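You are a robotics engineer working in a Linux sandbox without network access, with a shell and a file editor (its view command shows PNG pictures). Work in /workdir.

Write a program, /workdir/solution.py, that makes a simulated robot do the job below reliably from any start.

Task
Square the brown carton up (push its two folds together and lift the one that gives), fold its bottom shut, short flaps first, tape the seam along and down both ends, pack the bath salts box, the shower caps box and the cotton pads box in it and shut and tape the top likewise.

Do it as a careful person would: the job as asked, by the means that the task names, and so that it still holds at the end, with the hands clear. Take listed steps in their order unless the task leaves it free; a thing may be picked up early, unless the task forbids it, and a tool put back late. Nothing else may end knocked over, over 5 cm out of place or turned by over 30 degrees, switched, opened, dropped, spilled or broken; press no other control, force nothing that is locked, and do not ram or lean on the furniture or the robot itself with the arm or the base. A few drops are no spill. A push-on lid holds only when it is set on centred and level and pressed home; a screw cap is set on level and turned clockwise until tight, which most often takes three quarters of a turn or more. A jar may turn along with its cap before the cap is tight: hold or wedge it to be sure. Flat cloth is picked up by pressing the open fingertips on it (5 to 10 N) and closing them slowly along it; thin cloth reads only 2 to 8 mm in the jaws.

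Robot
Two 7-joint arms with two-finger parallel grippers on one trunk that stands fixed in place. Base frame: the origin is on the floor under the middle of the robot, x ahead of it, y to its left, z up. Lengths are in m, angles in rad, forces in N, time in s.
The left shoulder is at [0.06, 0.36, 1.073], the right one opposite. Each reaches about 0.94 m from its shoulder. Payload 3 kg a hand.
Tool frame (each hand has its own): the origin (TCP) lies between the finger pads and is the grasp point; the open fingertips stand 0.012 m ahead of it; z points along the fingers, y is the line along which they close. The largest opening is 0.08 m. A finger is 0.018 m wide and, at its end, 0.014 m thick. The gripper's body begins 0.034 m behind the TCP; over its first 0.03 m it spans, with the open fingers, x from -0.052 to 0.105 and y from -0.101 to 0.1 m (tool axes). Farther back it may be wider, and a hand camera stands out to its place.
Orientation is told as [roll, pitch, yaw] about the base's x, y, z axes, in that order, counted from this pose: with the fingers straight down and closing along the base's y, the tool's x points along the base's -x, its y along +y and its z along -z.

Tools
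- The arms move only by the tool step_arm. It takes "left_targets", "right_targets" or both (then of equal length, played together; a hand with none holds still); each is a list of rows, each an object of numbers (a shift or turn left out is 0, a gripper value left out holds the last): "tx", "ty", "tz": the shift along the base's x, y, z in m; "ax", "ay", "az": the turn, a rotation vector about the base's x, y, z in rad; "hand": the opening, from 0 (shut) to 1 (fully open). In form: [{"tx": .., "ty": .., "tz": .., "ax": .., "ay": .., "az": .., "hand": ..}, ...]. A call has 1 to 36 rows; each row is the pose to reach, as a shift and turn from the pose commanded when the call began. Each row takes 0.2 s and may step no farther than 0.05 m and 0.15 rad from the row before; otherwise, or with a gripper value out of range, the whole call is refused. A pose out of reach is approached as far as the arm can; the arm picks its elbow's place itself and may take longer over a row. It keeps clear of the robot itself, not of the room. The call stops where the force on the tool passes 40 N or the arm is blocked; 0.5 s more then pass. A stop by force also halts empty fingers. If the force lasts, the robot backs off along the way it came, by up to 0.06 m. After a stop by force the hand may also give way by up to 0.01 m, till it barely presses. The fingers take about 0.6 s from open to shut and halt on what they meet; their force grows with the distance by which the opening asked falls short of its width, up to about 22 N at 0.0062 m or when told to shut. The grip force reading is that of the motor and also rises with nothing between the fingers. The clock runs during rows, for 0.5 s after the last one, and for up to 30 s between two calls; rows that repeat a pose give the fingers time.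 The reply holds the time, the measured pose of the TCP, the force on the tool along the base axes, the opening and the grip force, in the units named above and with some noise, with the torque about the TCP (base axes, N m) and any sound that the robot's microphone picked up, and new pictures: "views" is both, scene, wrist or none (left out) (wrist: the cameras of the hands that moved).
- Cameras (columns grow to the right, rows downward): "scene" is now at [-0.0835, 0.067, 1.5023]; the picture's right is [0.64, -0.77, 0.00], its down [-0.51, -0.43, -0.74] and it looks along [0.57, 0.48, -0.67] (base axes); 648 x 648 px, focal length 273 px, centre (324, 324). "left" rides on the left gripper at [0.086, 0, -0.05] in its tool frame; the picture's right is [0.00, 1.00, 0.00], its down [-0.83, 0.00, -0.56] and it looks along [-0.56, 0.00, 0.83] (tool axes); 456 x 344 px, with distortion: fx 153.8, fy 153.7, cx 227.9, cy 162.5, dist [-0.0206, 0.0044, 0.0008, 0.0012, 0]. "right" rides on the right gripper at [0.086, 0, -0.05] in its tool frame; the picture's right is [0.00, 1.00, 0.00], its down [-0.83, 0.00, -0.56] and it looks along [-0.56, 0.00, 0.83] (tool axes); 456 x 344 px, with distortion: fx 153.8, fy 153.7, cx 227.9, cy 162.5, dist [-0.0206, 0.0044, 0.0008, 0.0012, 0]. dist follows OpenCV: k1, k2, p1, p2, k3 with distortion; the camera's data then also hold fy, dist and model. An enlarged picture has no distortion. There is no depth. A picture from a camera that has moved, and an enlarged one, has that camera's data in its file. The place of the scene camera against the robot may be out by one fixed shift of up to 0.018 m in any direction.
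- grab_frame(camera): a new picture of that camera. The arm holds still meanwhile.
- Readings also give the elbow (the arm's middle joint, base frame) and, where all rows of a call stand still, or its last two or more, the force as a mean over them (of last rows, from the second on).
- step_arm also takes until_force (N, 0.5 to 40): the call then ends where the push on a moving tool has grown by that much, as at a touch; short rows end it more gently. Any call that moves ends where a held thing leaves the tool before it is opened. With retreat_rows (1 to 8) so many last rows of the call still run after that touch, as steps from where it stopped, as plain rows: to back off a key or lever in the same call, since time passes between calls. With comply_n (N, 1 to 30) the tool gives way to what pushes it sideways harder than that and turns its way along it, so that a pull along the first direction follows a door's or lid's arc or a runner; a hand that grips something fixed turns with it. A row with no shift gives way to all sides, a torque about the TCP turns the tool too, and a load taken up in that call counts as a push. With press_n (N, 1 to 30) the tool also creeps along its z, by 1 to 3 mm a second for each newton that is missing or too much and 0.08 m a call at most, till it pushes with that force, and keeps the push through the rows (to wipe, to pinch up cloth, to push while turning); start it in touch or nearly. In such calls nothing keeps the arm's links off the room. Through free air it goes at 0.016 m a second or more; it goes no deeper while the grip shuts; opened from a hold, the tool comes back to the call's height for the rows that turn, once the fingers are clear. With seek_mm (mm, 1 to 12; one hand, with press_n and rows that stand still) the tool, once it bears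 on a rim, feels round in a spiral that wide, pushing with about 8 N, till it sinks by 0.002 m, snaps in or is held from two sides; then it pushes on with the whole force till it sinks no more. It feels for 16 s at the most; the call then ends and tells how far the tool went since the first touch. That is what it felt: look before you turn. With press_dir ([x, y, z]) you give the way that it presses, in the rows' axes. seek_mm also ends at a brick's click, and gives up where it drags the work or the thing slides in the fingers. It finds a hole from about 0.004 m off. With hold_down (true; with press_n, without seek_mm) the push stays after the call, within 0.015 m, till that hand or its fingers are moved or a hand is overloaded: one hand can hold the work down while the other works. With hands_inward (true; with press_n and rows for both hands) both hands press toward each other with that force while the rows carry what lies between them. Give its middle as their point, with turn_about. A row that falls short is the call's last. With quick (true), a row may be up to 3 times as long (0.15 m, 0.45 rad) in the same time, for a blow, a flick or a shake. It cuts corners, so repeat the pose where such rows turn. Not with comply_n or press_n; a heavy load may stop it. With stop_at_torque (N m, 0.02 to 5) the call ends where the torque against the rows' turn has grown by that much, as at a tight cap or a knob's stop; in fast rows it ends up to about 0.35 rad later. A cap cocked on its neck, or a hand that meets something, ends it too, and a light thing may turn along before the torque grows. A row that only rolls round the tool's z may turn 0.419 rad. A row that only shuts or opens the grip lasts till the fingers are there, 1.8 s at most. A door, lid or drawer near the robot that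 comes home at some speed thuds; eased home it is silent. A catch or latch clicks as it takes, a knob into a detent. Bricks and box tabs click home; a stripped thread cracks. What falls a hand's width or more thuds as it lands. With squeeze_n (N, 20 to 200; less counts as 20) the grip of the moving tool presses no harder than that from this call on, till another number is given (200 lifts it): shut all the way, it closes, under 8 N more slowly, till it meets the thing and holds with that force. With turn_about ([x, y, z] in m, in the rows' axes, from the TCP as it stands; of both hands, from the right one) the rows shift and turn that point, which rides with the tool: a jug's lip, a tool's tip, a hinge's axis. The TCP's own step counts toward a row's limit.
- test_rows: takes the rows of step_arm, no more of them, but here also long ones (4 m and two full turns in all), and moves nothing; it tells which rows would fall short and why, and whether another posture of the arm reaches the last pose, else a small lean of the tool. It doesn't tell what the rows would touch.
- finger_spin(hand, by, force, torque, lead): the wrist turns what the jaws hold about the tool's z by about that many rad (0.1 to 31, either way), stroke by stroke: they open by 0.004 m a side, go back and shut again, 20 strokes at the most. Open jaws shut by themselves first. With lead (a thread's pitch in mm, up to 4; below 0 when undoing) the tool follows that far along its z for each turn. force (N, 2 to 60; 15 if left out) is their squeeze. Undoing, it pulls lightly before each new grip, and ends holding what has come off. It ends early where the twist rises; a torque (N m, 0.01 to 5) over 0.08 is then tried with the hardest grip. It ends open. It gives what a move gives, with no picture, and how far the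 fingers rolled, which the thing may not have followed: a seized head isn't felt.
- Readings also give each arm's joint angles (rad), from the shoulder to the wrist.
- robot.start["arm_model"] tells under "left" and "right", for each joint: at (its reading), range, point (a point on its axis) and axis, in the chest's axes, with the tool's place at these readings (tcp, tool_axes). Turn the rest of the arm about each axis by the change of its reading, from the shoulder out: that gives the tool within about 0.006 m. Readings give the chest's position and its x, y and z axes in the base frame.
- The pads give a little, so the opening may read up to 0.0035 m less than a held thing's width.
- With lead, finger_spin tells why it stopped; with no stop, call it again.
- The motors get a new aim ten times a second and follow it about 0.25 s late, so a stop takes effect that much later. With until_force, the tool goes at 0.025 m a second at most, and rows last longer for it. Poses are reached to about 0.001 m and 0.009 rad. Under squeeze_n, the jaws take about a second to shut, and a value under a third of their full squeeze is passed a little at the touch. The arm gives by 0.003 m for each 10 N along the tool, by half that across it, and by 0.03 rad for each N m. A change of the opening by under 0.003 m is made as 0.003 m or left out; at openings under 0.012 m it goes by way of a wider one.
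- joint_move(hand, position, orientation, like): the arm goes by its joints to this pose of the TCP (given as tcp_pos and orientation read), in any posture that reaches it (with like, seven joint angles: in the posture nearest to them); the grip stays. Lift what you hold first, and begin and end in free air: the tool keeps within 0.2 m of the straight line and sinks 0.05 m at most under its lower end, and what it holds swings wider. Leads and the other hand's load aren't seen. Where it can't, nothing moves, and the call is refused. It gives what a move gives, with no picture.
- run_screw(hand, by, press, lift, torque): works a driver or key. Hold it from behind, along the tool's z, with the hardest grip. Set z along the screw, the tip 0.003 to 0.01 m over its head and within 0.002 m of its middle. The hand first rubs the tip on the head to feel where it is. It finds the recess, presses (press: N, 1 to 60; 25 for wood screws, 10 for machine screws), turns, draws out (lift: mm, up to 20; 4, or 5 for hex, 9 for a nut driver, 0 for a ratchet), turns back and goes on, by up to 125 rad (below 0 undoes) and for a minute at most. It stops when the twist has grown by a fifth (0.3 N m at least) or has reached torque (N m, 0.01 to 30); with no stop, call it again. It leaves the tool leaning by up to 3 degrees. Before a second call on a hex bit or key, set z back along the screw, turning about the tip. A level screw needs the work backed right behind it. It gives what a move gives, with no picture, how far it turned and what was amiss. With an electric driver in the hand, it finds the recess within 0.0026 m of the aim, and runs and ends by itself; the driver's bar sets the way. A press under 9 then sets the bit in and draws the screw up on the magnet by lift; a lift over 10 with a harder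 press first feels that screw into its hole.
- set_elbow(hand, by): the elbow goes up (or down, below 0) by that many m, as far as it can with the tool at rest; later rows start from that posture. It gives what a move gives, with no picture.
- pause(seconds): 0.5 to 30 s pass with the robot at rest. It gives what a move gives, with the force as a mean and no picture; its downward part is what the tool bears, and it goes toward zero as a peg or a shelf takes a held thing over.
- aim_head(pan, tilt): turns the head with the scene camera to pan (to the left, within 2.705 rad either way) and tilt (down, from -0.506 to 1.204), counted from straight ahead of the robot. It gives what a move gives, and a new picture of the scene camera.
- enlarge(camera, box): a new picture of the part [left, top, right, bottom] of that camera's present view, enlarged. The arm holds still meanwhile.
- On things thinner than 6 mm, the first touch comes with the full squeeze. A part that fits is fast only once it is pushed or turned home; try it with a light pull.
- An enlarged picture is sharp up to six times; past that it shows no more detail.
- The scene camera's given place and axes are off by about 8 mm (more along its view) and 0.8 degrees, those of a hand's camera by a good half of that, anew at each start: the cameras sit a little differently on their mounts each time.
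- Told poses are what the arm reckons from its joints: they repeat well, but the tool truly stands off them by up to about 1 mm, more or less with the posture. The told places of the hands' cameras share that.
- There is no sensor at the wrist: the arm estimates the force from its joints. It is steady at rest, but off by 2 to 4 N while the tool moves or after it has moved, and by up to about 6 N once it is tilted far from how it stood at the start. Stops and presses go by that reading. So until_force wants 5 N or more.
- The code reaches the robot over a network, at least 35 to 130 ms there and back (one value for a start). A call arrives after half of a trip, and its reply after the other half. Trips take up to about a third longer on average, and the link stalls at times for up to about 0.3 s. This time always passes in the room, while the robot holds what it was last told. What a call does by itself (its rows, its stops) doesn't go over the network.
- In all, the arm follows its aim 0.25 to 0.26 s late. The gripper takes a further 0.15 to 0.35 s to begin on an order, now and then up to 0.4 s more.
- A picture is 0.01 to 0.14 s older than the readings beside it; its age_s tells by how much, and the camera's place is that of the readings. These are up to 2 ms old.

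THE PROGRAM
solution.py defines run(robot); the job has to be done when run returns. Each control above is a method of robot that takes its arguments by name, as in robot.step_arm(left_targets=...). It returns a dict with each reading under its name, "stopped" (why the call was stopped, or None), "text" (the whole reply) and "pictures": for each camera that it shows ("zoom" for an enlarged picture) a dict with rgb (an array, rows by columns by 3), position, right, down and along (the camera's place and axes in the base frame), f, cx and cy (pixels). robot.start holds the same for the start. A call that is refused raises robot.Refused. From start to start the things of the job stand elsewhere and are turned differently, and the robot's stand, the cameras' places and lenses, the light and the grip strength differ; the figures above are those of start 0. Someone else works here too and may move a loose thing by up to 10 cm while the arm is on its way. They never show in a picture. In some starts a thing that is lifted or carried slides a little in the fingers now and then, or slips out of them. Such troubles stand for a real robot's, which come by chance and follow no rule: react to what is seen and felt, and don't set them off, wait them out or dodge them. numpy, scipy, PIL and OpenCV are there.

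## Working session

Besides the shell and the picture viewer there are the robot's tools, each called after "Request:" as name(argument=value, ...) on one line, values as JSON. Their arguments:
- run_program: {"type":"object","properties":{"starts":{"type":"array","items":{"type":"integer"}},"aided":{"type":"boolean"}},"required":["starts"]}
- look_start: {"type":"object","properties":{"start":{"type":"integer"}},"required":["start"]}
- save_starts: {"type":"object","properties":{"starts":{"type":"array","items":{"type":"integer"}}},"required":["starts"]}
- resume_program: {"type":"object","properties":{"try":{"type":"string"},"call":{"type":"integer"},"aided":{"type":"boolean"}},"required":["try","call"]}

Start 0 reads:
time_s: 0.0
left_tcp_pos: [0.4193, 0.5267, 1.0734]
left_orientation: [-0.002, 0.0, 0.003]
left_force: [0.0, 0.0, 0.0]
left_wrist_torque: [0.0, 0.0, 0.0]
left_opening: 0.08
left_finger_force: 0.1
left_joint angles: [-0.463, -0.464, 0.026, 2.536, 0.014, 1.07, -0.443]
left_elbow: [-0.0002, 0.328, 1.3919]
right_tcp_pos: [0.5139, 0.0241, 1.0375]
right_orientation: [0.0, 0.0, 0.004]
right_force: [0.0, 0.0, 0.0]
right_wrist_torque: [0.0, 0.0, 0.0]
right_opening: 0.08
right_finger_force: 0.1
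right_joint angles: [0.625, 0.169, 0.08, 1.939, -0.016, 1.033, 0.71]
right_elbow: [0.1649, -0.276, 1.371]
chest position: [0.0, -0.0001, 1.0729]
chest axes: [[1.0, 0.0005, 0.0], [-0.0005, 1.0, 0.0], [0.0, 0.0, 1.0]]
head pan, tilt: [0.693, 0.733]
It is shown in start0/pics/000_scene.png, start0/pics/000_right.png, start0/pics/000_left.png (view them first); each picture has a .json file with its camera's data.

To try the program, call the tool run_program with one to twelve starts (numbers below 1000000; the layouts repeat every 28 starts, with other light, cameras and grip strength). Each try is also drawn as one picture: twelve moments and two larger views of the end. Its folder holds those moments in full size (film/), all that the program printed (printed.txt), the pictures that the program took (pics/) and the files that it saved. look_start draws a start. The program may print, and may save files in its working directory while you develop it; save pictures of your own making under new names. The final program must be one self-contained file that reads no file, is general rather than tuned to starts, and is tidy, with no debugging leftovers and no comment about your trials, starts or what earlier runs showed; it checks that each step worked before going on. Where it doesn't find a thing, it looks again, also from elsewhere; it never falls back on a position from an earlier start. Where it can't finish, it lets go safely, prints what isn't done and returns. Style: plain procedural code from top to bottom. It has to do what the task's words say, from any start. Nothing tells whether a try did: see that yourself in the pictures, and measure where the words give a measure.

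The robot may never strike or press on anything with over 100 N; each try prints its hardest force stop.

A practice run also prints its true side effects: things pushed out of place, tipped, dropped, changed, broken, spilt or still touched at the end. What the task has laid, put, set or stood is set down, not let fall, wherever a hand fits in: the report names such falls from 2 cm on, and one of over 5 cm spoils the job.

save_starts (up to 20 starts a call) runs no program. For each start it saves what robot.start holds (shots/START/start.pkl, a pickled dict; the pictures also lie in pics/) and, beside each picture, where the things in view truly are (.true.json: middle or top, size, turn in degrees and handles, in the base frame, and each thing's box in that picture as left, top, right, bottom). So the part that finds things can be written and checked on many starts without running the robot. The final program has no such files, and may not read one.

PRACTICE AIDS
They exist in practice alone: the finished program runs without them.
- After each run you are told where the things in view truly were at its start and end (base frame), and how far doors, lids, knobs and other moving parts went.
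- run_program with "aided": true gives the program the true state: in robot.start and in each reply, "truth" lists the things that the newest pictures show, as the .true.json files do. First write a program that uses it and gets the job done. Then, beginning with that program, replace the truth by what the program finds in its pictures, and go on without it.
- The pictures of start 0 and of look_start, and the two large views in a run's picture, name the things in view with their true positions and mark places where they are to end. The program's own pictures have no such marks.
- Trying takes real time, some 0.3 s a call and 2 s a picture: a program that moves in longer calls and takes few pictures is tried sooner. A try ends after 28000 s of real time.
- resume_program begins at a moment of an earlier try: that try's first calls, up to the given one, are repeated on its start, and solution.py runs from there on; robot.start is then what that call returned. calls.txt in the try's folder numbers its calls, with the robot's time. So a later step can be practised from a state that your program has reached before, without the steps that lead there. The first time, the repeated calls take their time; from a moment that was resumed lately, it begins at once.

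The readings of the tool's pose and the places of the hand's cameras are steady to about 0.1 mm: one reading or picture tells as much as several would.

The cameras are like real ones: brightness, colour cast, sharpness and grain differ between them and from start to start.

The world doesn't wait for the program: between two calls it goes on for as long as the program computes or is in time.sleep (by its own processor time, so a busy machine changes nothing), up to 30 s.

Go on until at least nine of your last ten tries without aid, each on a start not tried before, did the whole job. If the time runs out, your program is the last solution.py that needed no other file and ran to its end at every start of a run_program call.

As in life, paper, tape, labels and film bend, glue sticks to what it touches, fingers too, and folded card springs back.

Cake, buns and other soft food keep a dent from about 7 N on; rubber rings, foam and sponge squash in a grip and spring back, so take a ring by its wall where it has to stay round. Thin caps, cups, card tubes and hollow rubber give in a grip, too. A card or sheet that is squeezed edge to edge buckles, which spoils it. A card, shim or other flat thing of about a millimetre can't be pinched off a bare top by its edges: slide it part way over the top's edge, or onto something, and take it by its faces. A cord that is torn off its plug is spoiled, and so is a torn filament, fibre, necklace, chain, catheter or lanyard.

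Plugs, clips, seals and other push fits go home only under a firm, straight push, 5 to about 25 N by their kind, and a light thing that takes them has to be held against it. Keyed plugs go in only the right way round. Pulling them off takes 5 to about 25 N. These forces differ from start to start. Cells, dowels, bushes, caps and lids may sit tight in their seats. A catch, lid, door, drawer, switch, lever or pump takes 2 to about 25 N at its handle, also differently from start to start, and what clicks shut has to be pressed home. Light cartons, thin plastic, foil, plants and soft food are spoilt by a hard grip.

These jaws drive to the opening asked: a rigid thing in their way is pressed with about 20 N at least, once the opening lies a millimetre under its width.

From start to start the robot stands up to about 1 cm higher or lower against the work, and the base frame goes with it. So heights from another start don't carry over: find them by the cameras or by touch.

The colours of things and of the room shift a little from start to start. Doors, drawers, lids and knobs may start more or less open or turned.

```bash
cd /workdir; ls -laR . | head -50; cat start0/pics/*.json; nproc; free -g; python3 -c "import cv2, numpy, scipy; print(cv2.__version__, numpy.__version__, scipy.__version__)"
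```

```text
.:
total 16
drwxr-xr-x  4 agent agent 4096 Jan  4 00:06 .
drwxr-xr-x 22 root  root  4096 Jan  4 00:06 ..
drwxr-xr-x  2 agent agent 4096 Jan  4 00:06 pics
drwxr-xr-x  3 agent agent 4096 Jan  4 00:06 start0

./pics:
total 8
drwxr-xr-x 2 agent agent 4096 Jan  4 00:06 .
drwxr-xr-x 4 agent agent 4096 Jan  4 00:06 ..

./start0:
total 12
drwxr-xr-x 3 agent agent 4096 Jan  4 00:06 .
drwxr-xr-x 4 agent agent 4096 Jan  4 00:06 ..
drwxr-xr-x 2 agent agent 4096 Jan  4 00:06 pics

./start0/pics:
total 1080
drwxr-xr-x 2 agent agent   4096 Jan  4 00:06 .
drwxr-xr-x 3 agent agent   4096 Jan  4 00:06 ..
-rw-r--r-- 1 agent agent    273 Jan  1  1970 000_left.json
-rw-r--r-- 1 agent agent 253272 Jan  1  1970 000_left.png
-rw-r--r-- 1 agent agent    273 Jan  1  1970 000_right.json
-rw-r--r-- 1 agent agent 213265 Jan  1  1970 000_right.png
-rw-r--r-- 1 agent agent    198 Jan  1  1970 000_scene.json
-rw-r--r-- 1 agent agent 610817 Jan  1  1970 000_scene.png
{"position": [0.3336, 0.5269, 1.1233], "right": [-0.0024, 1.0, 0.0003], "down": [0.8272, 0.0018, 0.5618], "along": [0.5618, 0.0016, -0.8272], "f": 153.8, "cx": 227.9, "cy": 162.5, "fy": 153.7, "dist": [-0.0206, 0.0044, 0.0008, 0.0012, 0], "model": "radial", "age_s": 0.036}{"position": [0.4297, 0.0246, 1.0889], "right": [-0.0018, 1.0, 0.0013], "down": [0.8272, 0.0008, 0.5619], "along": [0.5619, 0.0021, -0.8272], "f": 153.8, "cx": 227.9, "cy": 162.5, "fy": 153.7, "dist": [-0.0206, 0.0044, 0.0008, 0.0012, 0], "model": "radial", "age_s": 0.038}{"position": [-0.0835, 0.067, 1.5023], "right": [0.6397, -0.7686, 0.0], "down": [-0.5139, -0.4278, -0.7436], "along": [0.5715, 0.4757, -0.6687], "f": 273.3, "cx": 324.0, "cy": 324.0, "age_s": 0.038}2
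               total        used        free      shared  buff/cache   available
Mem:               3           0           3           0           0           3
Swap:              0           0           0
4.12.0 2.3.5 1.16.1
```

View /workdir/start0/pics/000_scene.png

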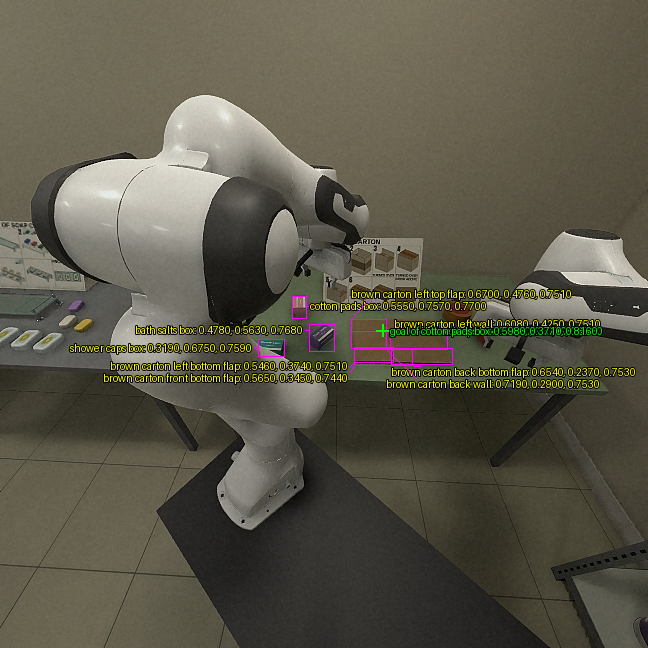

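View /workdir/start0/pics/000_right.png

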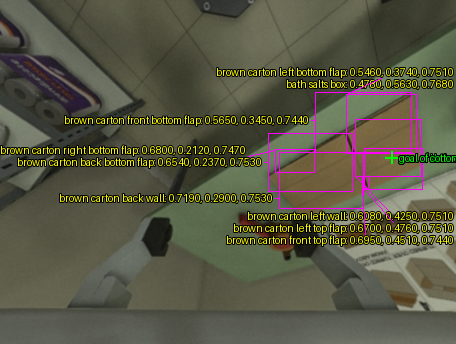

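View /workdir/start0/pics/000_left.png

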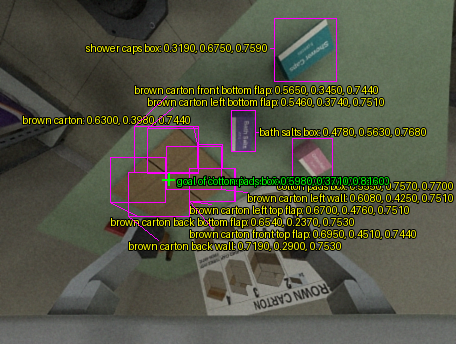

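Request:
save_starts(starts=[0,1,2,3,4,5,6,7,8,9,10,11,12,13,14,15,16,17,18,19])

```text
shots/0: start.pkl, pics/000_scene.true.json, pics/000_right.true.json, pics/000_left.true.json
shots/1: start.pkl, pics/000_scene.true.json, pics/000_right.true.json, pics/000_left.true.json
shots/2: start.pkl, pics/000_scene.true.json, pics/000_right.true.json, pics/000_left.true.json
shots/3: start.pkl, pics/000_scene.true.json, pics/000_right.true.json, pics/000_left.true.json
shots/4: start.pkl, pics/000_scene.true.json, pics/000_right.true.json, pics/000_left.true.json
shots/5: start.pkl, pics/000_scene.true.json, pics/000_right.true.json, pics/000_left.true.json
shots/6: start.pkl, pics/000_scene.true.json, pics/000_right.true.json, pics/000_left.true.json
shots/7: start.pkl, pics/000_scene.true.json, pics/000_right.true.json, pics/000_left.true.json
shots/8: start.pkl, pics/000_scene.true.json, pics/000_right.true.json, pics/000_left.true.json
shots/9: start.pkl, pics/000_scene.true.json, pics/000_right.true.json, pics/000_left.true.json
shots/10: start.pkl, pics/000_scene.true.json, pics/000_right.true.json, pics/000_left.true.json
shots/11: start.pkl, pics/000_scene.true.json, pics/000_right.true.json, pics/000_left.true.json
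shots/12: start.pkl, pics/000_scene.true.json, pics/000_right.true.json, pics/000_left.true.json
shots/13: start.pkl, pics/000_scene.true.json, pics/000_right.true.json, pics/000_left.true.json
shots/14: start.pkl, pics/000_scene.true.json, pics/000_right.true.json, pics/000_left.true.json
shots/15: start.pkl, pics/000_scene.true.json, pics/000_right.true.json, pics/000_left.true.json
shots/16: start.pkl, pics/000_scene.true.json, pics/000_right.true.json, pics/000_left.true.json
shots/17: start.pkl, pics/000_scene.true.json, pics/000_right.true.json, pics/000_left.true.json
shots/18: start.pkl, pics/000_scene.true.json, pics/000_right.true.json, pics/000_left.true.json
shots/19: start.pkl, pics/000_scene.true.json, pics/000_right.true.json, pics/000_left.true.json
```

Request:
save_starts(starts=[20,21,22,23,24,25,26,27])

```text
shots/20: start.pkl, pics/000_scene.true.json, pics/000_right.true.json, pics/000_left.true.json
shots/21: start.pkl, pics/000_scene.true.json, pics/000_right.true.json, pics/000_left.true.json
shots/22: start.pkl, pics/000_scene.true.json, pics/000_right.true.json, pics/000_left.true.json
shots/23: start.pkl, pics/000_scene.true.json, pics/000_right.true.json, pics/000_left.true.json
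shots/24: start.pkl, pics/000_scene.true.json, pics/000_right.true.json, pics/000_left.true.json
shots/25: start.pkl, pics/000_scene.true.json, pics/000_right.true.json, pics/000_left.true.json
shots/26: start.pkl, pics/000_scene.true.json, pics/000_right.true.json, pics/000_left.true.json
shots/27: start.pkl, pics/000_scene.true.json, pics/000_right.true.json, pics/000_left.true.json
```

```bash
cd /workdir; ls shots/0/pics; for c in scene left right; do echo $c; python3 -c "
import json
d=json.load(open('shots/0/pics/000_$c.true.json'))
for x in (d if isinstance(d,list) else d.items()): print(x)
"; done; python3 -c "
import pickle
d=pickle.load(open('shots/0/start.pkl','rb'))
for k,v in d.items():
    if k=='pictures':
        for c,p in v.items(): print(c,{a:(b if a!='rgb' else b.shape) for a,b in p.items()})
    else: print(repr(k),v)
"
```

```text
000_left.json
000_left.png
000_left.true.json
000_right.json
000_right.png
000_right.true.json
000_scene.json
000_scene.png
000_scene.true.json
scene
('time_s', 0.0)
('things', [{'name': 'brown carton', 'centre': [0.63, 0.398, 0.744], 'size': [0.21, 0.096, 0.004], 'yaw': -51.0, 'tilt': 0, 'foot_top_z': [0.743, 0.746]}, {'name': 'bath salts box', 'centre': [0.478, 0.563, 0.768], 'size': [0.085, 0.05, 0.05], 'yaw': 1.0, 'tilt': 0, 'foot_top_z': [0.743, 0.793], 'box': [309, 324, 334, 351]}, {'name': 'brown carton inside', 'top': [0.598, 0.371, 0.816], 'size': [0.198, 0.128], 'yaw': -51.0}, {'name': 'shower caps box', 'centre': [0.319, 0.675, 0.759], 'size': [0.09, 0.052, 0.032], 'yaw': -53.0, 'tilt': 0, 'foot_top_z': [0.743, 0.775], 'box': [258, 339, 284, 356]}, {'name': 'cotton pads box', 'centre': [0.555, 0.757, 0.77], 'size': [0.08, 0.054, 0.054], 'yaw': 44.0, 'tilt': 0, 'foot_top_z': [0.743, 0.797], 'box': [292, 296, 306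, 318]}, {'name': 'brown carton left bottom flap', 'centre': [0.546, 0.374, 0.751], 'handles': [[0.539, 0.34, 0.751]], 'moves': 'turns', 'axis': [0.63, -0.77, 0.03], 'pivot': [0.574, 0.397, 0.751], 'now': 0.0, 'shut_open': [90.0, 0.0], 'box': [354, 347, 393, 362]}, {'name': 'brown carton back bottom flap', 'centre': [0.654, 0.237, 0.753], 'handles': [[0.655, 0.193, 0.753]], 'moves': 'turns', 'axis': [0.63, -0.77, 0.0], 'pivot': [0.682, 0.259, 0.753], 'now': 0.0, 'shut_open': [90.0, 0.0], 'box': [391, 348, 452, 364]}, {'name': 'brown carton right bottom flap', 'centre': [0.68, 0.212, 0.747], 'handles': [[0.644, 0.212, 0.746]], 'moves': 'turns', 'axis': [-0.63, 0.77, -0.03], 'pivot': [0.707, 0.235, 0.747], 'now': -0.0, 'shut_open': [90.0, 0.0]}, {'name': 'brown carton left wall', 'centre': [0.608, 0.425, 0.751], 'moves': 'turns', 'axis': [-0.77, -0.63, 0.0], 'pivot': [0.652, 0.371, 0.751], 'now': 2.0, 'shut_open': [90.0, 0.0], 'box': [351, 331, 390, 348]}, {'name': 'brown carton front bottom flap', 'centre': [0.565, 0.345, 0.744], 'handles': [[0.523, 0.354, 0.744]], 'moves': 'turns', 'axis': [-0.63, 0.77, 0.0], 'pivot': [0.593, 0.367, 0.744], 'now': 0.0, 'shut_open': [90.0, 0.0], 'box': [354, 349, 412, 365]}, {'name': 'brown carton left top flap', 'centre': [0.67, 0.476, 0.751], 'handles': [[0.691, 0.493, 0.751]], 'moves': 'turns', 'axis': [-0.63, 0.77, -0.03], 'pivot': [0.642, 0.453, 0.751], 'now': 0.0, 'shut_open': [90.0, 0.0], 'box': [351, 319, 386, 331]}, {'name': 'brown carton front top flap', 'centre': [0.695, 0.451, 0.744], 'handles': [[0.716, 0.468, 0.744]], 'moves': 'turns', 'axis': [0.63, -0.77, 0.0], 'pivot': [0.667, 0.428, 0.744], 'now': 0.0, 'shut_open': [90.0, 0.0]}, {'name': 'brown carton back wall', 'centre': [0.719, 0.29, 0.753], 'moves': 'turns', 'axis':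 [-0.77, -0.63, 0.0], 'pivot': [0.786, 0.209, 0.751], 'now': 178.0, 'shut_open': [90.0, 0.0], 'box': [386, 330, 447, 349]}])
left
('time_s', 0.0)
('things', [{'name': 'brown carton', 'centre': [0.63, 0.398, 0.744], 'size': [0.21, 0.096, 0.004], 'yaw': -51.0, 'tilt': 0, 'foot_top_z': [0.743, 0.746], 'box': [197, 144, 222, 168]}, {'name': 'bath salts box', 'centre': [0.478, 0.563, 0.768], 'size': [0.085, 0.05, 0.05], 'yaw': 1.0, 'tilt': 0, 'foot_top_z': [0.743, 0.793], 'box': [231, 110, 255, 151]}, {'name': 'brown carton inside', 'top': [0.598, 0.371, 0.816], 'size': [0.198, 0.128], 'yaw': -51.0}, {'name': 'shower caps box', 'centre': [0.319, 0.675, 0.759], 'size': [0.09, 0.052, 0.032], 'yaw': -53.0, 'tilt': 0, 'foot_top_z': [0.743, 0.775], 'box': [274, 18, 336, 81]}, {'name': 'cotton pads box', 'centre': [0.555, 0.757, 0.77], 'size': [0.08, 0.054, 0.054], 'yaw': 44.0, 'tilt': 0, 'foot_top_z': [0.743, 0.797], 'box': [292, 138, 332, 178]}, {'name': 'brown carton left bottom flap', 'centre': [0.546, 0.374, 0.751], 'handles': [[0.539, 0.34, 0.751]], 'moves': 'turns', 'axis': [0.63, -0.77, 0.03], 'pivot': [0.574, 0.397, 0.751], 'now': 0.0, 'shut_open': [90.0, 0.0], 'box': [147, 128, 198, 173]}, {'name': 'brown carton back bottom flap', 'centre': [0.654, 0.237, 0.753], 'handles': [[0.655, 0.193, 0.753]], 'moves': 'turns', 'axis': [0.63, -0.77, 0.0], 'pivot': [0.682, 0.259, 0.753], 'now': 0.0, 'shut_open': [90.0, 0.0], 'box': [110, 157, 165, 202]}, {'name': 'brown carton right bottom flap', 'centre': [0.68, 0.212, 0.747], 'handles': [[0.644, 0.212, 0.746]], 'moves': 'turns', 'axis': [-0.63, 0.77, -0.03], 'pivot': [0.707, 0.235, 0.747], 'now': -0.0, 'shut_open': [90.0, 0.0]}, {'name': 'brown carton left wall', 'centre': [0.608, 0.425, 0.751], 'moves': 'turns', 'axis': [-0.77, -0.63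, 0.0], 'pivot': [0.652, 0.371, 0.751], 'now': 2.0, 'shut_open': [90.0, 0.0], 'box': [166, 146, 221, 189]}, {'name': 'brown carton front bottom flap', 'centre': [0.565, 0.345, 0.744], 'handles': [[0.523, 0.354, 0.744]], 'moves': 'turns', 'axis': [-0.63, 0.77, 0.0], 'pivot': [0.593, 0.367, 0.744], 'now': 0.0, 'shut_open': [90.0, 0.0], 'box': [134, 126, 198, 172]}, {'name': 'brown carton left top flap', 'centre': [0.67, 0.476, 0.751], 'handles': [[0.691, 0.493, 0.751]], 'moves': 'turns', 'axis': [-0.63, 0.77, -0.03], 'pivot': [0.642, 0.453, 0.751], 'now': 0.0, 'shut_open': [90.0, 0.0], 'box': [189, 168, 234, 201]}, {'name': 'brown carton front top flap', 'centre': [0.695, 0.451, 0.744], 'handles': [[0.716, 0.468, 0.744]], 'moves': 'turns', 'axis': [0.63, -0.77, 0.0], 'pivot': [0.667, 0.428, 0.744], 'now': 0.0, 'shut_open': [90.0, 0.0], 'box': [189, 168, 235, 201]}, {'name': 'brown carton back wall', 'centre': [0.719, 0.29, 0.753], 'moves': 'turns', 'axis': [-0.77, -0.63, 0.0], 'pivot': [0.786, 0.209, 0.751], 'now': 178.0, 'shut_open': [90.0, 0.0], 'box': [128, 172, 189, 216]}])
right
('time_s', 0.0)
('things', [{'name': 'brown carton', 'centre': [0.63, 0.398, 0.744], 'size': [0.21, 0.096, 0.004], 'yaw': -51.0, 'tilt': 0, 'foot_top_z': [0.743, 0.746]}, {'name': 'bath salts box', 'centre': [0.478, 0.563, 0.768], 'size': [0.085, 0.05, 0.05], 'yaw': 1.0, 'tilt': 0, 'foot_top_z': [0.743, 0.793], 'box': [456, 99, 471, 118]}, {'name': 'brown carton inside', 'top': [0.598, 0.371, 0.816], 'size': [0.198, 0.128], 'yaw': -51.0}, {'name': 'shower caps box', 'centre': [0.319, 0.675, 0.759], 'size': [0.09, 0.052, 0.032], 'yaw': -53.0, 'tilt': 0, 'foot_top_z': [0.743, 0.775]}, {'name': 'cotton pads box', 'centre': [0.555, 0.757, 0.77], 'size': [0.08, 0.054, 0.054], 'yaw': 44.0, 'tilt': 0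, 'foot_top_z': [0.743, 0.797]}, {'name': 'brown carton left bottom flap', 'centre': [0.546, 0.374, 0.751], 'handles': [[0.539, 0.34, 0.751]], 'moves': 'turns', 'axis': [0.63, -0.77, 0.03], 'pivot': [0.574, 0.397, 0.751], 'now': 0.0, 'shut_open': [90.0, 0.0], 'box': [346, 94, 416, 153]}, {'name': 'brown carton back bottom flap', 'centre': [0.654, 0.237, 0.753], 'handles': [[0.655, 0.193, 0.753]], 'moves': 'turns', 'axis': [0.63, -0.77, 0.0], 'pivot': [0.682, 0.259, 0.753], 'now': 0.0, 'shut_open': [90.0, 0.0], 'box': [268, 133, 352, 191]}, {'name': 'brown carton right bottom flap', 'centre': [0.68, 0.212, 0.747], 'handles': [[0.644, 0.212, 0.746]], 'moves': 'turns', 'axis': [-0.63, 0.77, -0.03], 'pivot': [0.707, 0.235, 0.747], 'now': -0.0, 'shut_open': [90.0, 0.0], 'box': [275, 149, 314, 172]}, {'name': 'brown carton left wall', 'centre': [0.608, 0.425, 0.751], 'moves': 'turns', 'axis': [-0.77, -0.63, 0.0], 'pivot': [0.652, 0.371, 0.751], 'now': 2.0, 'shut_open': [90.0, 0.0], 'box': [355, 119, 421, 176]}, {'name': 'brown carton front bottom flap', 'centre': [0.565, 0.345, 0.744], 'handles': [[0.523, 0.354, 0.744]], 'moves': 'turns', 'axis': [-0.63, 0.77, 0.0], 'pivot': [0.593, 0.367, 0.744], 'now': 0.0, 'shut_open': [90.0, 0.0], 'box': [315, 92, 411, 152]}, {'name': 'brown carton left top flap', 'centre': [0.67, 0.476, 0.751], 'handles': [[0.691, 0.493, 0.751]], 'moves': 'turns', 'axis': [-0.63, 0.77, -0.03], 'pivot': [0.642, 0.453, 0.751], 'now': 0.0, 'shut_open': [90.0, 0.0], 'box': [364, 148, 422, 189]}, {'name': 'brown carton front top flap', 'centre': [0.695, 0.451, 0.744], 'handles': [[0.716, 0.468, 0.744]], 'moves': 'turns', 'axis': [0.63, -0.77, 0.0], 'pivot': [0.667, 0.428, 0.744], 'now': 0.0, 'shut_open': [90.0, 0.0], 'box': [362, 176, 368, 188]}, {'name': 'brown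 carton back wall', 'centre': [0.719, 0.29, 0.753], 'moves': 'turns', 'axis': [-0.77, -0.63, 0.0], 'pivot': [0.786, 0.209, 0.751], 'now': 178.0, 'shut_open': [90.0, 0.0], 'box': [279, 152, 363, 208]}])
'stopped' None
'text' time_s: 0.0
left_tcp_pos: [0.4193, 0.5267, 1.0734]
left_orientation: [-0.002, 0.0, 0.003]
left_force: [0.0, 0.0, 0.0]
left_wrist_torque: [0.0, 0.0, 0.0]
left_opening: 0.08
left_finger_force: 0.1
left_joint angles: [-0.463, -0.464, 0.026, 2.536, 0.014, 1.07, -0.443]
left_elbow: [-0.0002, 0.328, 1.3919]
right_tcp_pos: [0.5139, 0.0241, 1.0375]
right_orientation: [0.0, 0.0, 0.004]
right_force: [0.0, 0.0, 0.0]
right_wrist_torque: [0.0, 0.0, 0.0]
right_opening: 0.08
right_finger_force: 0.1
right_joint angles: [0.625, 0.169, 0.08, 1.939, -0.016, 1.033, 0.71]
right_elbow: [0.1649, -0.276, 1.371]
chest position: [0.0, -0.0001, 1.0729]
chest axes: [[1.0, 0.0005, 0.0], [-0.0005, 1.0, 0.0], [0.0, 0.0, 1.0]]
head pan, tilt: [0.693, 0.733]
'time_s' 0.0
'left_tcp_pos' [0.4193, 0.5267, 1.0734]
'left_orientation' [-0.002, 0.0, 0.003]
'left_force' [0.0, 0.0, 0.0]
'left_wrist_torque' [0.0, 0.0, 0.0]
'left_opening' 0.08
'left_finger_force' 0.1
'left_joint angles' [-0.463, -0.464, 0.026, 2.536, 0.014, 1.07, -0.443]
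'left_elbow' [-0.0002, 0.328, 1.3919]
'right_tcp_pos' [0.5139, 0.0241, 1.0375]
'right_orientation' [0.0, 0.0, 0.004]
'right_force' [0.0, 0.0, 0.0]
'right_wrist_torque' [0.0, 0.0, 0.0]
'right_opening' 0.08
'right_finger_force' 0.1
'right_joint angles' [0.625, 0.169, 0.08, 1.939, -0.016, 1.033, 0.71]
'right_elbow' [0.1649, -0.276, 1.371]
'chest position' [0.0, -0.0001, 1.0729]
'chest axes' [[1.0, 0.0005, 0.0], [-0.0005, 1.0, 0.0], [0.0, 0.0, 1.0]]
'head pan, tilt' [0.693, 0.733]
scene {'position': array([-0.0835,  0.067 ,  1.5023]), 'right': array([ 0.6397, -0.7686,  0.    ]), 'down': array([-0.5139, -0.4278, -0.7436]), 'along': array([ 0.5715,  0.4757, -0.6687]), 'f': 273.3, 'cx': 324.0, 'cy': 324.0, 'age_s': 0.038, 'rgb': (648, 648, 3)}
right {'position': array([0.4297, 0.0246, 1.0889]), 'right': array([-0.0018,  1.    ,  0.0013]), 'down': array([8.272e-01, 8.000e-04, 5.619e-01]), 'along': array([ 0.5619,  0.0021, -0.8272]), 'f': 153.8, 'cx': 227.9, 'cy': 162.5, 'fy': 153.7, 'dist': array([-0.0206,  0.0044,  0.0008,  0.0012,  0.    ]), 'model': 'radial', 'age_s': 0.038, 'rgb': (344, 456, 3)}
left {'position': array([0.3336, 0.5269, 1.1233]), 'right': array([-2.4e-03,  1.0e+00,  3.0e-04]), 'down': array([0.8272, 0.0018, 0.5618]), 'along': array([ 0.5618,  0.0016, -0.8272]), 'f': 153.8, 'cx': 227.9, 'cy': 162.5, 'fy': 153.7, 'dist': array([-0.0206,  0.0044,  0.0008,  0.0012,  0.    ]), 'model': 'radial', 'age_s': 0.036, 'rgb': (344, 456, 3)}
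'arm_model' {'left': {'at': [-0.46199, -0.46478, 0.02601, 2.53631, 0.01414, 1.07076, -0.44262], 'range': [[-2.86234, 2.86234], [-1.72788, 1.72788], [-2.86234, 2.86234], [0.10472, 3.03687], [-2.86234, 2.86234], [-0.57596, 3.12414], [-3.64774, 2.07694]], 'point': [[0.06, 0.36, 0.0], [0.06, 0.36, 0.0], [-0.0668, 0.2969, 0.2825], [0.0001, 0.3278, 0.3194], [0.3404, 0.4889, 0.2074], [0.3404, 0.4889, 0.2074], [0.4198, 0.5267, 0.1004]], 'axis': [[0.0, 0.0, -1.0], [-0.4457, 0.8952, 0.0], [0.4013, 0.1998, -0.8939], [-0.4247, 0.9053, 0.0117], [-0.7918, -0.3776, 0.4801], [-0.4308, 0.9024, -0.0007], [0.0003, 0.0009, 1.0]], 'slides': [False, False, False, False, False, False, False], 'tcp': [0.4197, 0.5266, 0.0004], 'tool_axes': [[-1.0, -0.0028, 0.0003], [-0.0028, 1.0, -0.0009], [-0.0003, -0.0009, -1.0]]}, 'right': {'at': [0.62535, 0.17, 0.08046, 1.93941, -0.01518, 1.03254, 0.70983], 'range': [[-2.86234, 2.86234], [-1.72788, 1.72788], [-2.86234, 2.86234], [0.10472, 3.03687], [-2.86234, 2.86234], [-0.57596, 3.12414], [-3.64774, 2.07694]], 'point': [[0.06, -0.36, 0.0], [0.06, -0.36, 0.0], [0.1034, -0.3287, 0.3114], [0.1652, -0.2759, 0.2975], [0.4475, -0.0336, 0.1715], [0.4475, -0.0336, 0.1715], [0.5141, 0.0239, 0.0645]], 'axis': [[0.0, 0.0, 1.0], [-0.5853, 0.8108, 0.0], [0.1372, 0.0991, 0.9856], [-0.6477, 0.7618, 0.0136], [0.6497, 0.5615, -0.5125], [-0.6536, 0.7569, 0.0006], [-0.0004, 0.0005, -1.0]], 'slides': [False, False, False, False, False, False, False], 'tcp': [0.514, 0.024, -0.0355], 'tool_axes': [[-1.0, -0.0024, 0.0004], [-0.0024, 1.0, 0.0005], [-0.0004, 0.0005, -1.0]]}}
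```

View /workdir/shots/0/pics/000_scene.png

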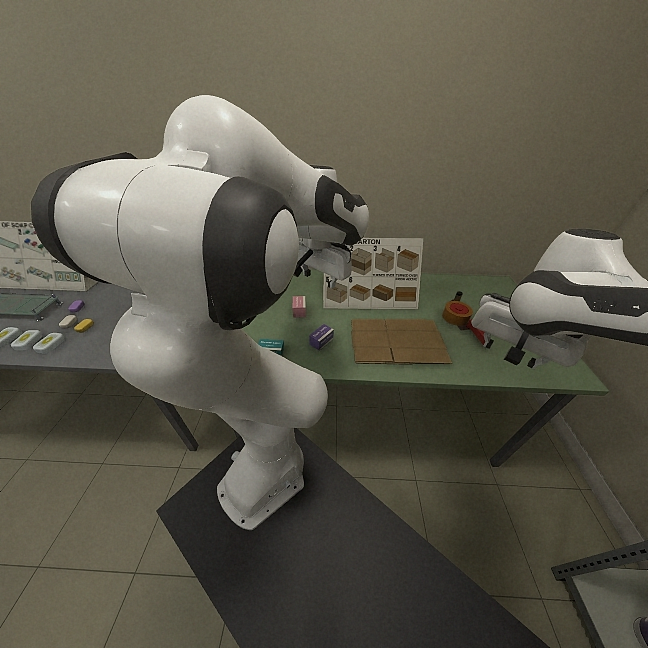

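```bash
cd /workdir; cat > survey.py <<'E'
import json,pickle,numpy as np
from PIL import Image
for s in range(28):
    d=pickle.load(open(f'shots/{s}/start.pkl','rb'))
    T={}
    for c in ['scene','left','right']:
        for t in json.load(open(f'shots/{s}/pics/000_{c}.true.json'))['things']: T[t['name']]=t
    print(s,'head',d['head pan, tilt'],'L',d['left_tcp_pos'],'R',d['right_tcp_pos'])
    print('    ', ' | '.join(f"{n.replace('brown ','').replace(' box','')} {t.get('centre',t.get('top'))} {t['size']} {t['yaw']:.0f}".replace(', ',',').replace('0.','.') for n,t in T.items() if 'size' in t))
ims=[Image.open(f'shots/{s}/pics/000_scene.png').crop((100,180,620,460)).resize((468,252)) for s in range(28)]
W=Image.new('RGB',(468*4,252*7))
for i,im in enumerate(ims): W.paste(im,(468*(i%4),252*(i//4)))
W.save('pics/all.png')
E
python3 survey.py
```

```text
0 head [0.693, 0.733] L [0.4193, 0.5267, 1.0734] R [0.5139, 0.0241, 1.0375]
     carton [.63,.398,.744] [.21,.096,.004] -51 | bath salts [.478,.563,.768] [.085,.05,.05] 1 | carton inside [.598,.371,.816] [.198,.128] -51 | shower caps [.319,.675,.759] [.09,.052,.032] -53 | cotton pads [.555,.757,.77] [.08,.054,.054] 44
1 head [0.058, 0.648] L [0.4081, 0.0408, 1.0766] R [0.5384, -0.44, 1.0207]
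     bath salts [.505,-.058,.764] [.085,.05,.05] -35 | carton inside [.631,-.212,.812] [.198,.128] -94 | shower caps [.567,.11,.755] [.09,.052,.032] 177 | cotton pads [.749,-.025,.766] [.08,.054,.054] -42 | red tape gun [.549,-.617,.768] [.307,.125,.058] -11
2 head [-0.211, 0.763] L [0.6649, 0.0198, 0.9768] R [0.5266, -0.395, 0.9777]
     carton [.577,-.24,.738] [.21,.096,.004] -95 | bath salts [.841,-.176,.761] [.085,.05,.05] -87 | carton inside [.536,-.237,.81] [.198,.128] -95 | shower caps [.742,-.002,.752] [.09,.052,.032] 63 | cotton pads [.752,-.13,.763] [.08,.054,.054] 44
3 head [0.096, 0.82] L [0.5757, 0.2391, 1.051] R [0.6239, -0.2306, 1.0844]
     carton [.627,-.075,.749] [.21,.096,.004] -92 | bath salts [.613,.128,.773] [.085,.05,.05] 106 | carton inside [.585,-.074,.821] [.198,.128] -92 | shower caps [.505,.155,.764] [.09,.052,.032] -8 | cotton pads [.668,.26,.775] [.08,.054,.054] 45 | red tape gun [.656,-.463,.777] [.307,.125,.058] 8 | leaflet [.992,-.16,.88] [.42,.193,.265] -92
4 head [-0.3, 0.757] L [0.4074, 0.0501, 1.0475] R [0.4323, -0.3684, 1.0089]
     bath salts [.608,-.108,.757] [.085,.05,.05] -98 | carton inside [.637,-.318,.806] [.198,.128] -115 | shower caps [.728,-.003,.748] [.09,.052,.032] 4 | cotton pads [.849,-.218,.759] [.08,.054,.054] 169
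5 head [-0.197, 0.965] L [0.6528, 0.1203, 1.0553] R [0.4457, -0.33, 1.0236]
     carton [.583,-.253,.741] [.21,.096,.004] -103 | bath salts [.8,-.073,.764] [.085,.05,.05] -89 | carton inside [.542,-.243,.812] [.198,.128] -103 | shower caps [.667,-.117,.755] [.09,.052,.032] 164 | cotton pads [.704,.033,.766] [.08,.054,.054] 29
6 head [0.264, 0.763] L [0.4664, 0.347, 0.976] R [0.4068, -0.0561, 1.0549]
     carton [.694,.018,.733] [.21,.096,.004] -92 | bath salts [.562,.198,.756] [.085,.05,.05] 37 | carton inside [.651,.02,.805] [.198,.128] -92 | shower caps [.512,.308,.747] [.09,.052,.032] -162 | cotton pads [.621,.326,.758] [.08,.054,.054] -157
7 head [-0.051, 0.791] L [0.4784, 0.078, 1.0024] R [0.5789, -0.2942, 1.0429]
     bath salts [.763,.105,.77] [.085,.05,.05] -169 | carton inside [.618,-.178,.818] [.198,.128] -128 | shower caps [.54,.036,.761] [.09,.052,.032] -78 | cotton pads [.686,-.025,.772] [.08,.054,.054] -30 | red tape gun [.727,-.582,.774] [.307,.125,.058] 7 | leaflet [.951,-.151,.877] [.42,.193,.265] -96
8 head [0.051, 0.712] L [0.6083, 0.1583, 0.9958] R [0.5678, -0.2969, 0.9701]
     carton [.655,-.179,.732] [.21,.096,.004] -124 | bath salts [.598,.003,.755] [.085,.05,.05] -121 | carton inside [.62,-.155,.803] [.198,.128] -124 | shower caps [.844,.06,.746] [.09,.052,.032] -168 | cotton pads [.717,.088,.757] [.08,.054,.054] 147 | leaflet [.902,-.255,.863] [.42,.193,.265] -96 | red tape gun [.661,-.599,.759] [.307,.125,.058] 5
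9 head [0.134, 0.735] L [0.3942, 0.3803, 0.9999] R [0.4807, -0.0651, 1.0119]
     bath salts [.504,.248,.757] [.085,.05,.05] -14 | carton inside [.679,.119,.805] [.198,.128] -85 | shower caps [.565,.379,.748] [.09,.052,.032] 73 | cotton pads [.725,.338,.759] [.08,.054,.054] -99 | red tape gun [.739,-.299,.761] [.307,.125,.058] 34
10 head [-0.079, 0.852] L [0.5076, 0.2359, 0.9873] R [0.561, -0.2586, 1.029]
     carton [.609,-.102,.736] [.21,.096,.004] -110 | bath salts [.546,.114,.759] [.085,.05,.05] -6 | carton inside [.569,-.088,.808] [.198,.128] -110 | shower caps [.7,.113,.75] [.09,.052,.032] 104 | cotton pads [.467,-.004,.761] [.08,.054,.054] -143 | red tape gun [.66,-.457,.763] [.307,.125,.058] 25
11 head [-0.319, 0.7] L [0.649, 0.0391, 1.0244] R [0.4118, -0.3735, 1.0194]
     carton [.686,-.339,.746] [.21,.096,.004] -135 | bath salts [.608,-.138,.769] [.085,.05,.05] 16 | carton inside [.656,-.31,.818] [.198,.128] -135 | shower caps [.623,-.012,.76] [.09,.052,.032] 57 | cotton pads [.763,-.087,.771] [.08,.054,.054] -67
12 head [-0.079, 0.78] L [0.5848, 0.1024, 1.0361] R [0.5924, -0.3261, 1.0108]
     carton [.625,-.21,.737] [.21,.096,.004] -95 | bath salts [.671,.048,.761] [.085,.05,.05] 170 | carton inside [.583,-.206,.809] [.198,.128] -95 | shower caps [.756,-.065,.752] [.09,.052,.032] 151 | cotton pads [.77,.115,.763] [.08,.054,.054] -156 | red tape gun [.596,-.544,.765] [.307,.125,.058] 19 | leaflet [.99,-.225,.868] [.42,.193,.265] -93
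13 head [0.075, 0.773] L [0.6403, 0.2749, 1.0758] R [0.4481, -0.2534, 0.9792]
     carton [.657,-.141,.743] [.21,.096,.004] -77 | bath salts [.578,.057,.766] [.085,.05,.05] -108 | carton inside [.616,-.151,.814] [.198,.128] -77 | shower caps [.668,.214,.757] [.09,.052,.032] -118 | cotton pads [.684,.069,.768] [.08,.054,.054] 17
14 head [-0.065, 0.723] L [0.5286, 0.2807, 0.9892] R [0.5501, -0.2019, 1.0061]
     carton [.659,-.011,.733] [.21,.096,.004] -91 | bath salts [.495,.181,.756] [.085,.05,.05] -110 | carton inside [.617,-.01,.805] [.198,.128] -91 | shower caps [.786,.263,.747] [.09,.052,.032] 165 | cotton pads [.651,.192,.758] [.08,.054,.054] 157 | red tape gun [.761,-.449,.76] [.307,.125,.058] 25
15 head [-0.07, 0.731] L [0.488, 0.1732, 1.0833] R [0.5644, -0.3383, 1.0575]
     bath salts [.757,.215,.768] [.085,.05,.05] -137 | carton inside [.676,-.204,.817] [.198,.128] -100 | shower caps [.691,.049,.759] [.09,.052,.032] 39 | cotton pads [.867,-.006,.77] [.08,.054,.054] -70
16 head [0.199, 0.949] L [0.5234, 0.1538, 1.0333] R [0.5931, -0.3045, 1.0444]
     bath salts [.627,.09,.757] [.085,.05,.05] 158 | carton inside [.652,-.141,.805] [.198,.128] -97 | shower caps [.636,.223,.748] [.09,.052,.032] 13 | cotton pads [.779,.185,.759] [.08,.054,.054] -93 | red tape gun [.72,-.474,.761] [.307,.125,.058] 9
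17 head [-0.297, 0.731] L [0.4452, 0.5276, 0.9832] R [0.4116, -0.3894, 1.0057]
     bath salts [.72,.155,.765] [.085,.05,.05] 47 | carton inside [.564,-.358,.814] [.198,.128] -74 | shower caps [.867,-.086,.756] [.09,.052,.032] -9 | cotton pads [.64,-.108,.767] [.08,.054,.054] 27
18 head [-0.03, 0.981] L [0.4805, 0.0729, 0.9889] R [0.5186, -0.2955, 1.0052]
     bath salts [.544,.004,.767] [.085,.05,.05] 43 | carton inside [.632,-.216,.816] [.198,.128] -123 | shower caps [.74,.032,.758] [.09,.052,.032] 3 | cotton pads [.731,-.048,.769] [.08,.054,.054] -14 | red tape gun [.615,-.616,.771] [.307,.125,.058] 17
19 head [0.021, 0.86] L [0.5517, 0.2594, 1.0674] R [0.6466, -0.1632, 1.0719]
     bath salts [.647,.186,.764] [.085,.05,.05] 106 | carton inside [.668,-.011,.812] [.198,.128] -93 | shower caps [.738,.254,.755] [.09,.052,.032] 147 | cotton pads [.876,.204,.766] [.08,.054,.054] -23 | red tape gun [.85,-.337,.768] [.307,.125,.058] 14
20 head [-0.096, 0.562] L [0.5286, 0.2586, 1.0252] R [0.5834, -0.2675, 1.0429]
     carton [.709,-.12,.742] [.21,.096,.004] -96 | bath salts [.674,.093,.765] [.085,.05,.05] -123 | carton inside [.667,-.116,.813] [.198,.128] -96 | shower caps [.708,.252,.756] [.09,.052,.032] 159 | cotton pads [.86,.141,.767] [.08,.054,.054] 135 | red tape gun [.741,-.507,.769] [.307,.125,.058] 35
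21 head [0.019, 0.805] L [0.4375, 0.2903, 1.079] R [0.5257, -0.1001, 1.088]
     bath salts [.573,.207,.774] [.085,.05,.05] -72 | carton inside [.655,-.034,.823] [.198,.128] -99 | shower caps [.554,.362,.765] [.09,.052,.032] -92 | cotton pads [.728,.231,.776] [.08,.054,.054] -113
22 head [-0.178, 0.606] L [0.5906, 0.0074, 1.0242] R [0.4044, -0.4231, 1.0829]
     carton [.713,-.351,.744] [.21,.096,.004] -73 | bath salts [.769,-.097,.767] [.085,.05,.05] 121 | carton inside [.673,-.363,.816] [.198,.128] -73 | shower caps [.785,.062,.758] [.09,.052,.032] 11 | cotton pads [.906,-.104,.769] [.08,.054,.054] 134
23 head [-0.079, 0.689] L [0.5006, 0.2793, 0.9776] R [0.5309, -0.1337, 1.0623]
     carton [.601,-.017,.738] [.21,.096,.004] -2 | bath salts [.731,.353,.761] [.085,.05,.05] -9 | carton inside [.6,-.06,.809] [.198,.128] -2 | shower caps [.628,.212,.752] [.09,.052,.032] -74 | cotton pads [.75,.226,.763] [.08,.054,.054] 36
24 head [-0.079, 0.82] L [0.5218, 0.2166, 1.0821] R [0.4651, -0.2917, 1.03]
     carton [.614,-.174,.741] [.21,.096,.004] -54 | bath salts [.587,.235,.765] [.085,.05,.05] 30 | carton inside [.58,-.199,.813] [.198,.128] -54 | shower caps [.744,.204,.756] [.09,.052,.032] -137 | cotton pads [.637,.118,.767] [.08,.054,.054] -79 | red tape gun [.709,-.539,.769] [.307,.125,.058] 7
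25 head [0.326, 0.712] L [0.4382, 0.2916, 0.9826] R [0.4796, -0.0726, 1.0437]
     carton [.647,.075,.745] [.21,.096,.004] -81 | bath salts [.603,.236,.768] [.085,.05,.05] 9 | carton inside [.606,.069,.817] [.198,.128] -81 | shower caps [.57,.32,.759] [.09,.052,.032] -11 | cotton pads [.708,.4,.77] [.08,.054,.054] 18
26 head [0.335, 0.817] L [0.5767, 0.3554, 1.0345] R [0.5334, -0.0854, 1.0013]
     carton [.661,.062,.751] [.21,.096,.004] -51 | bath salts [.488,.233,.774] [.085,.05,.05] -175 | carton inside [.629,.035,.823] [.198,.128] -51 | shower caps [.521,.413,.765] [.09,.052,.032] 144 | cotton pads [.67,.285,.776] [.08,.054,.054] 110 | red tape gun [.855,-.273,.778] [.307,.125,.058] 20
27 head [0.257, 0.855] L [0.495, 0.4872, 1.0369] R [0.6077, 0.0165, 1.0101]
     carton [.619,.12,.733] [.21,.096,.004] -75 | bath salts [.531,.281,.756] [.085,.05,.05] 95 | carton inside [.578,.11,.805] [.198,.128] -75 | shower caps [.59,.505,.747] [.09,.052,.032] -15 | cotton pads [.418,.32,.758] [.08,.054,.054] 135 | red tape gun [.758,-.242,.76] [.307,.125,.058] 25 | leaflet [.993,.145,.864] [.42,.193,.265] -75
```

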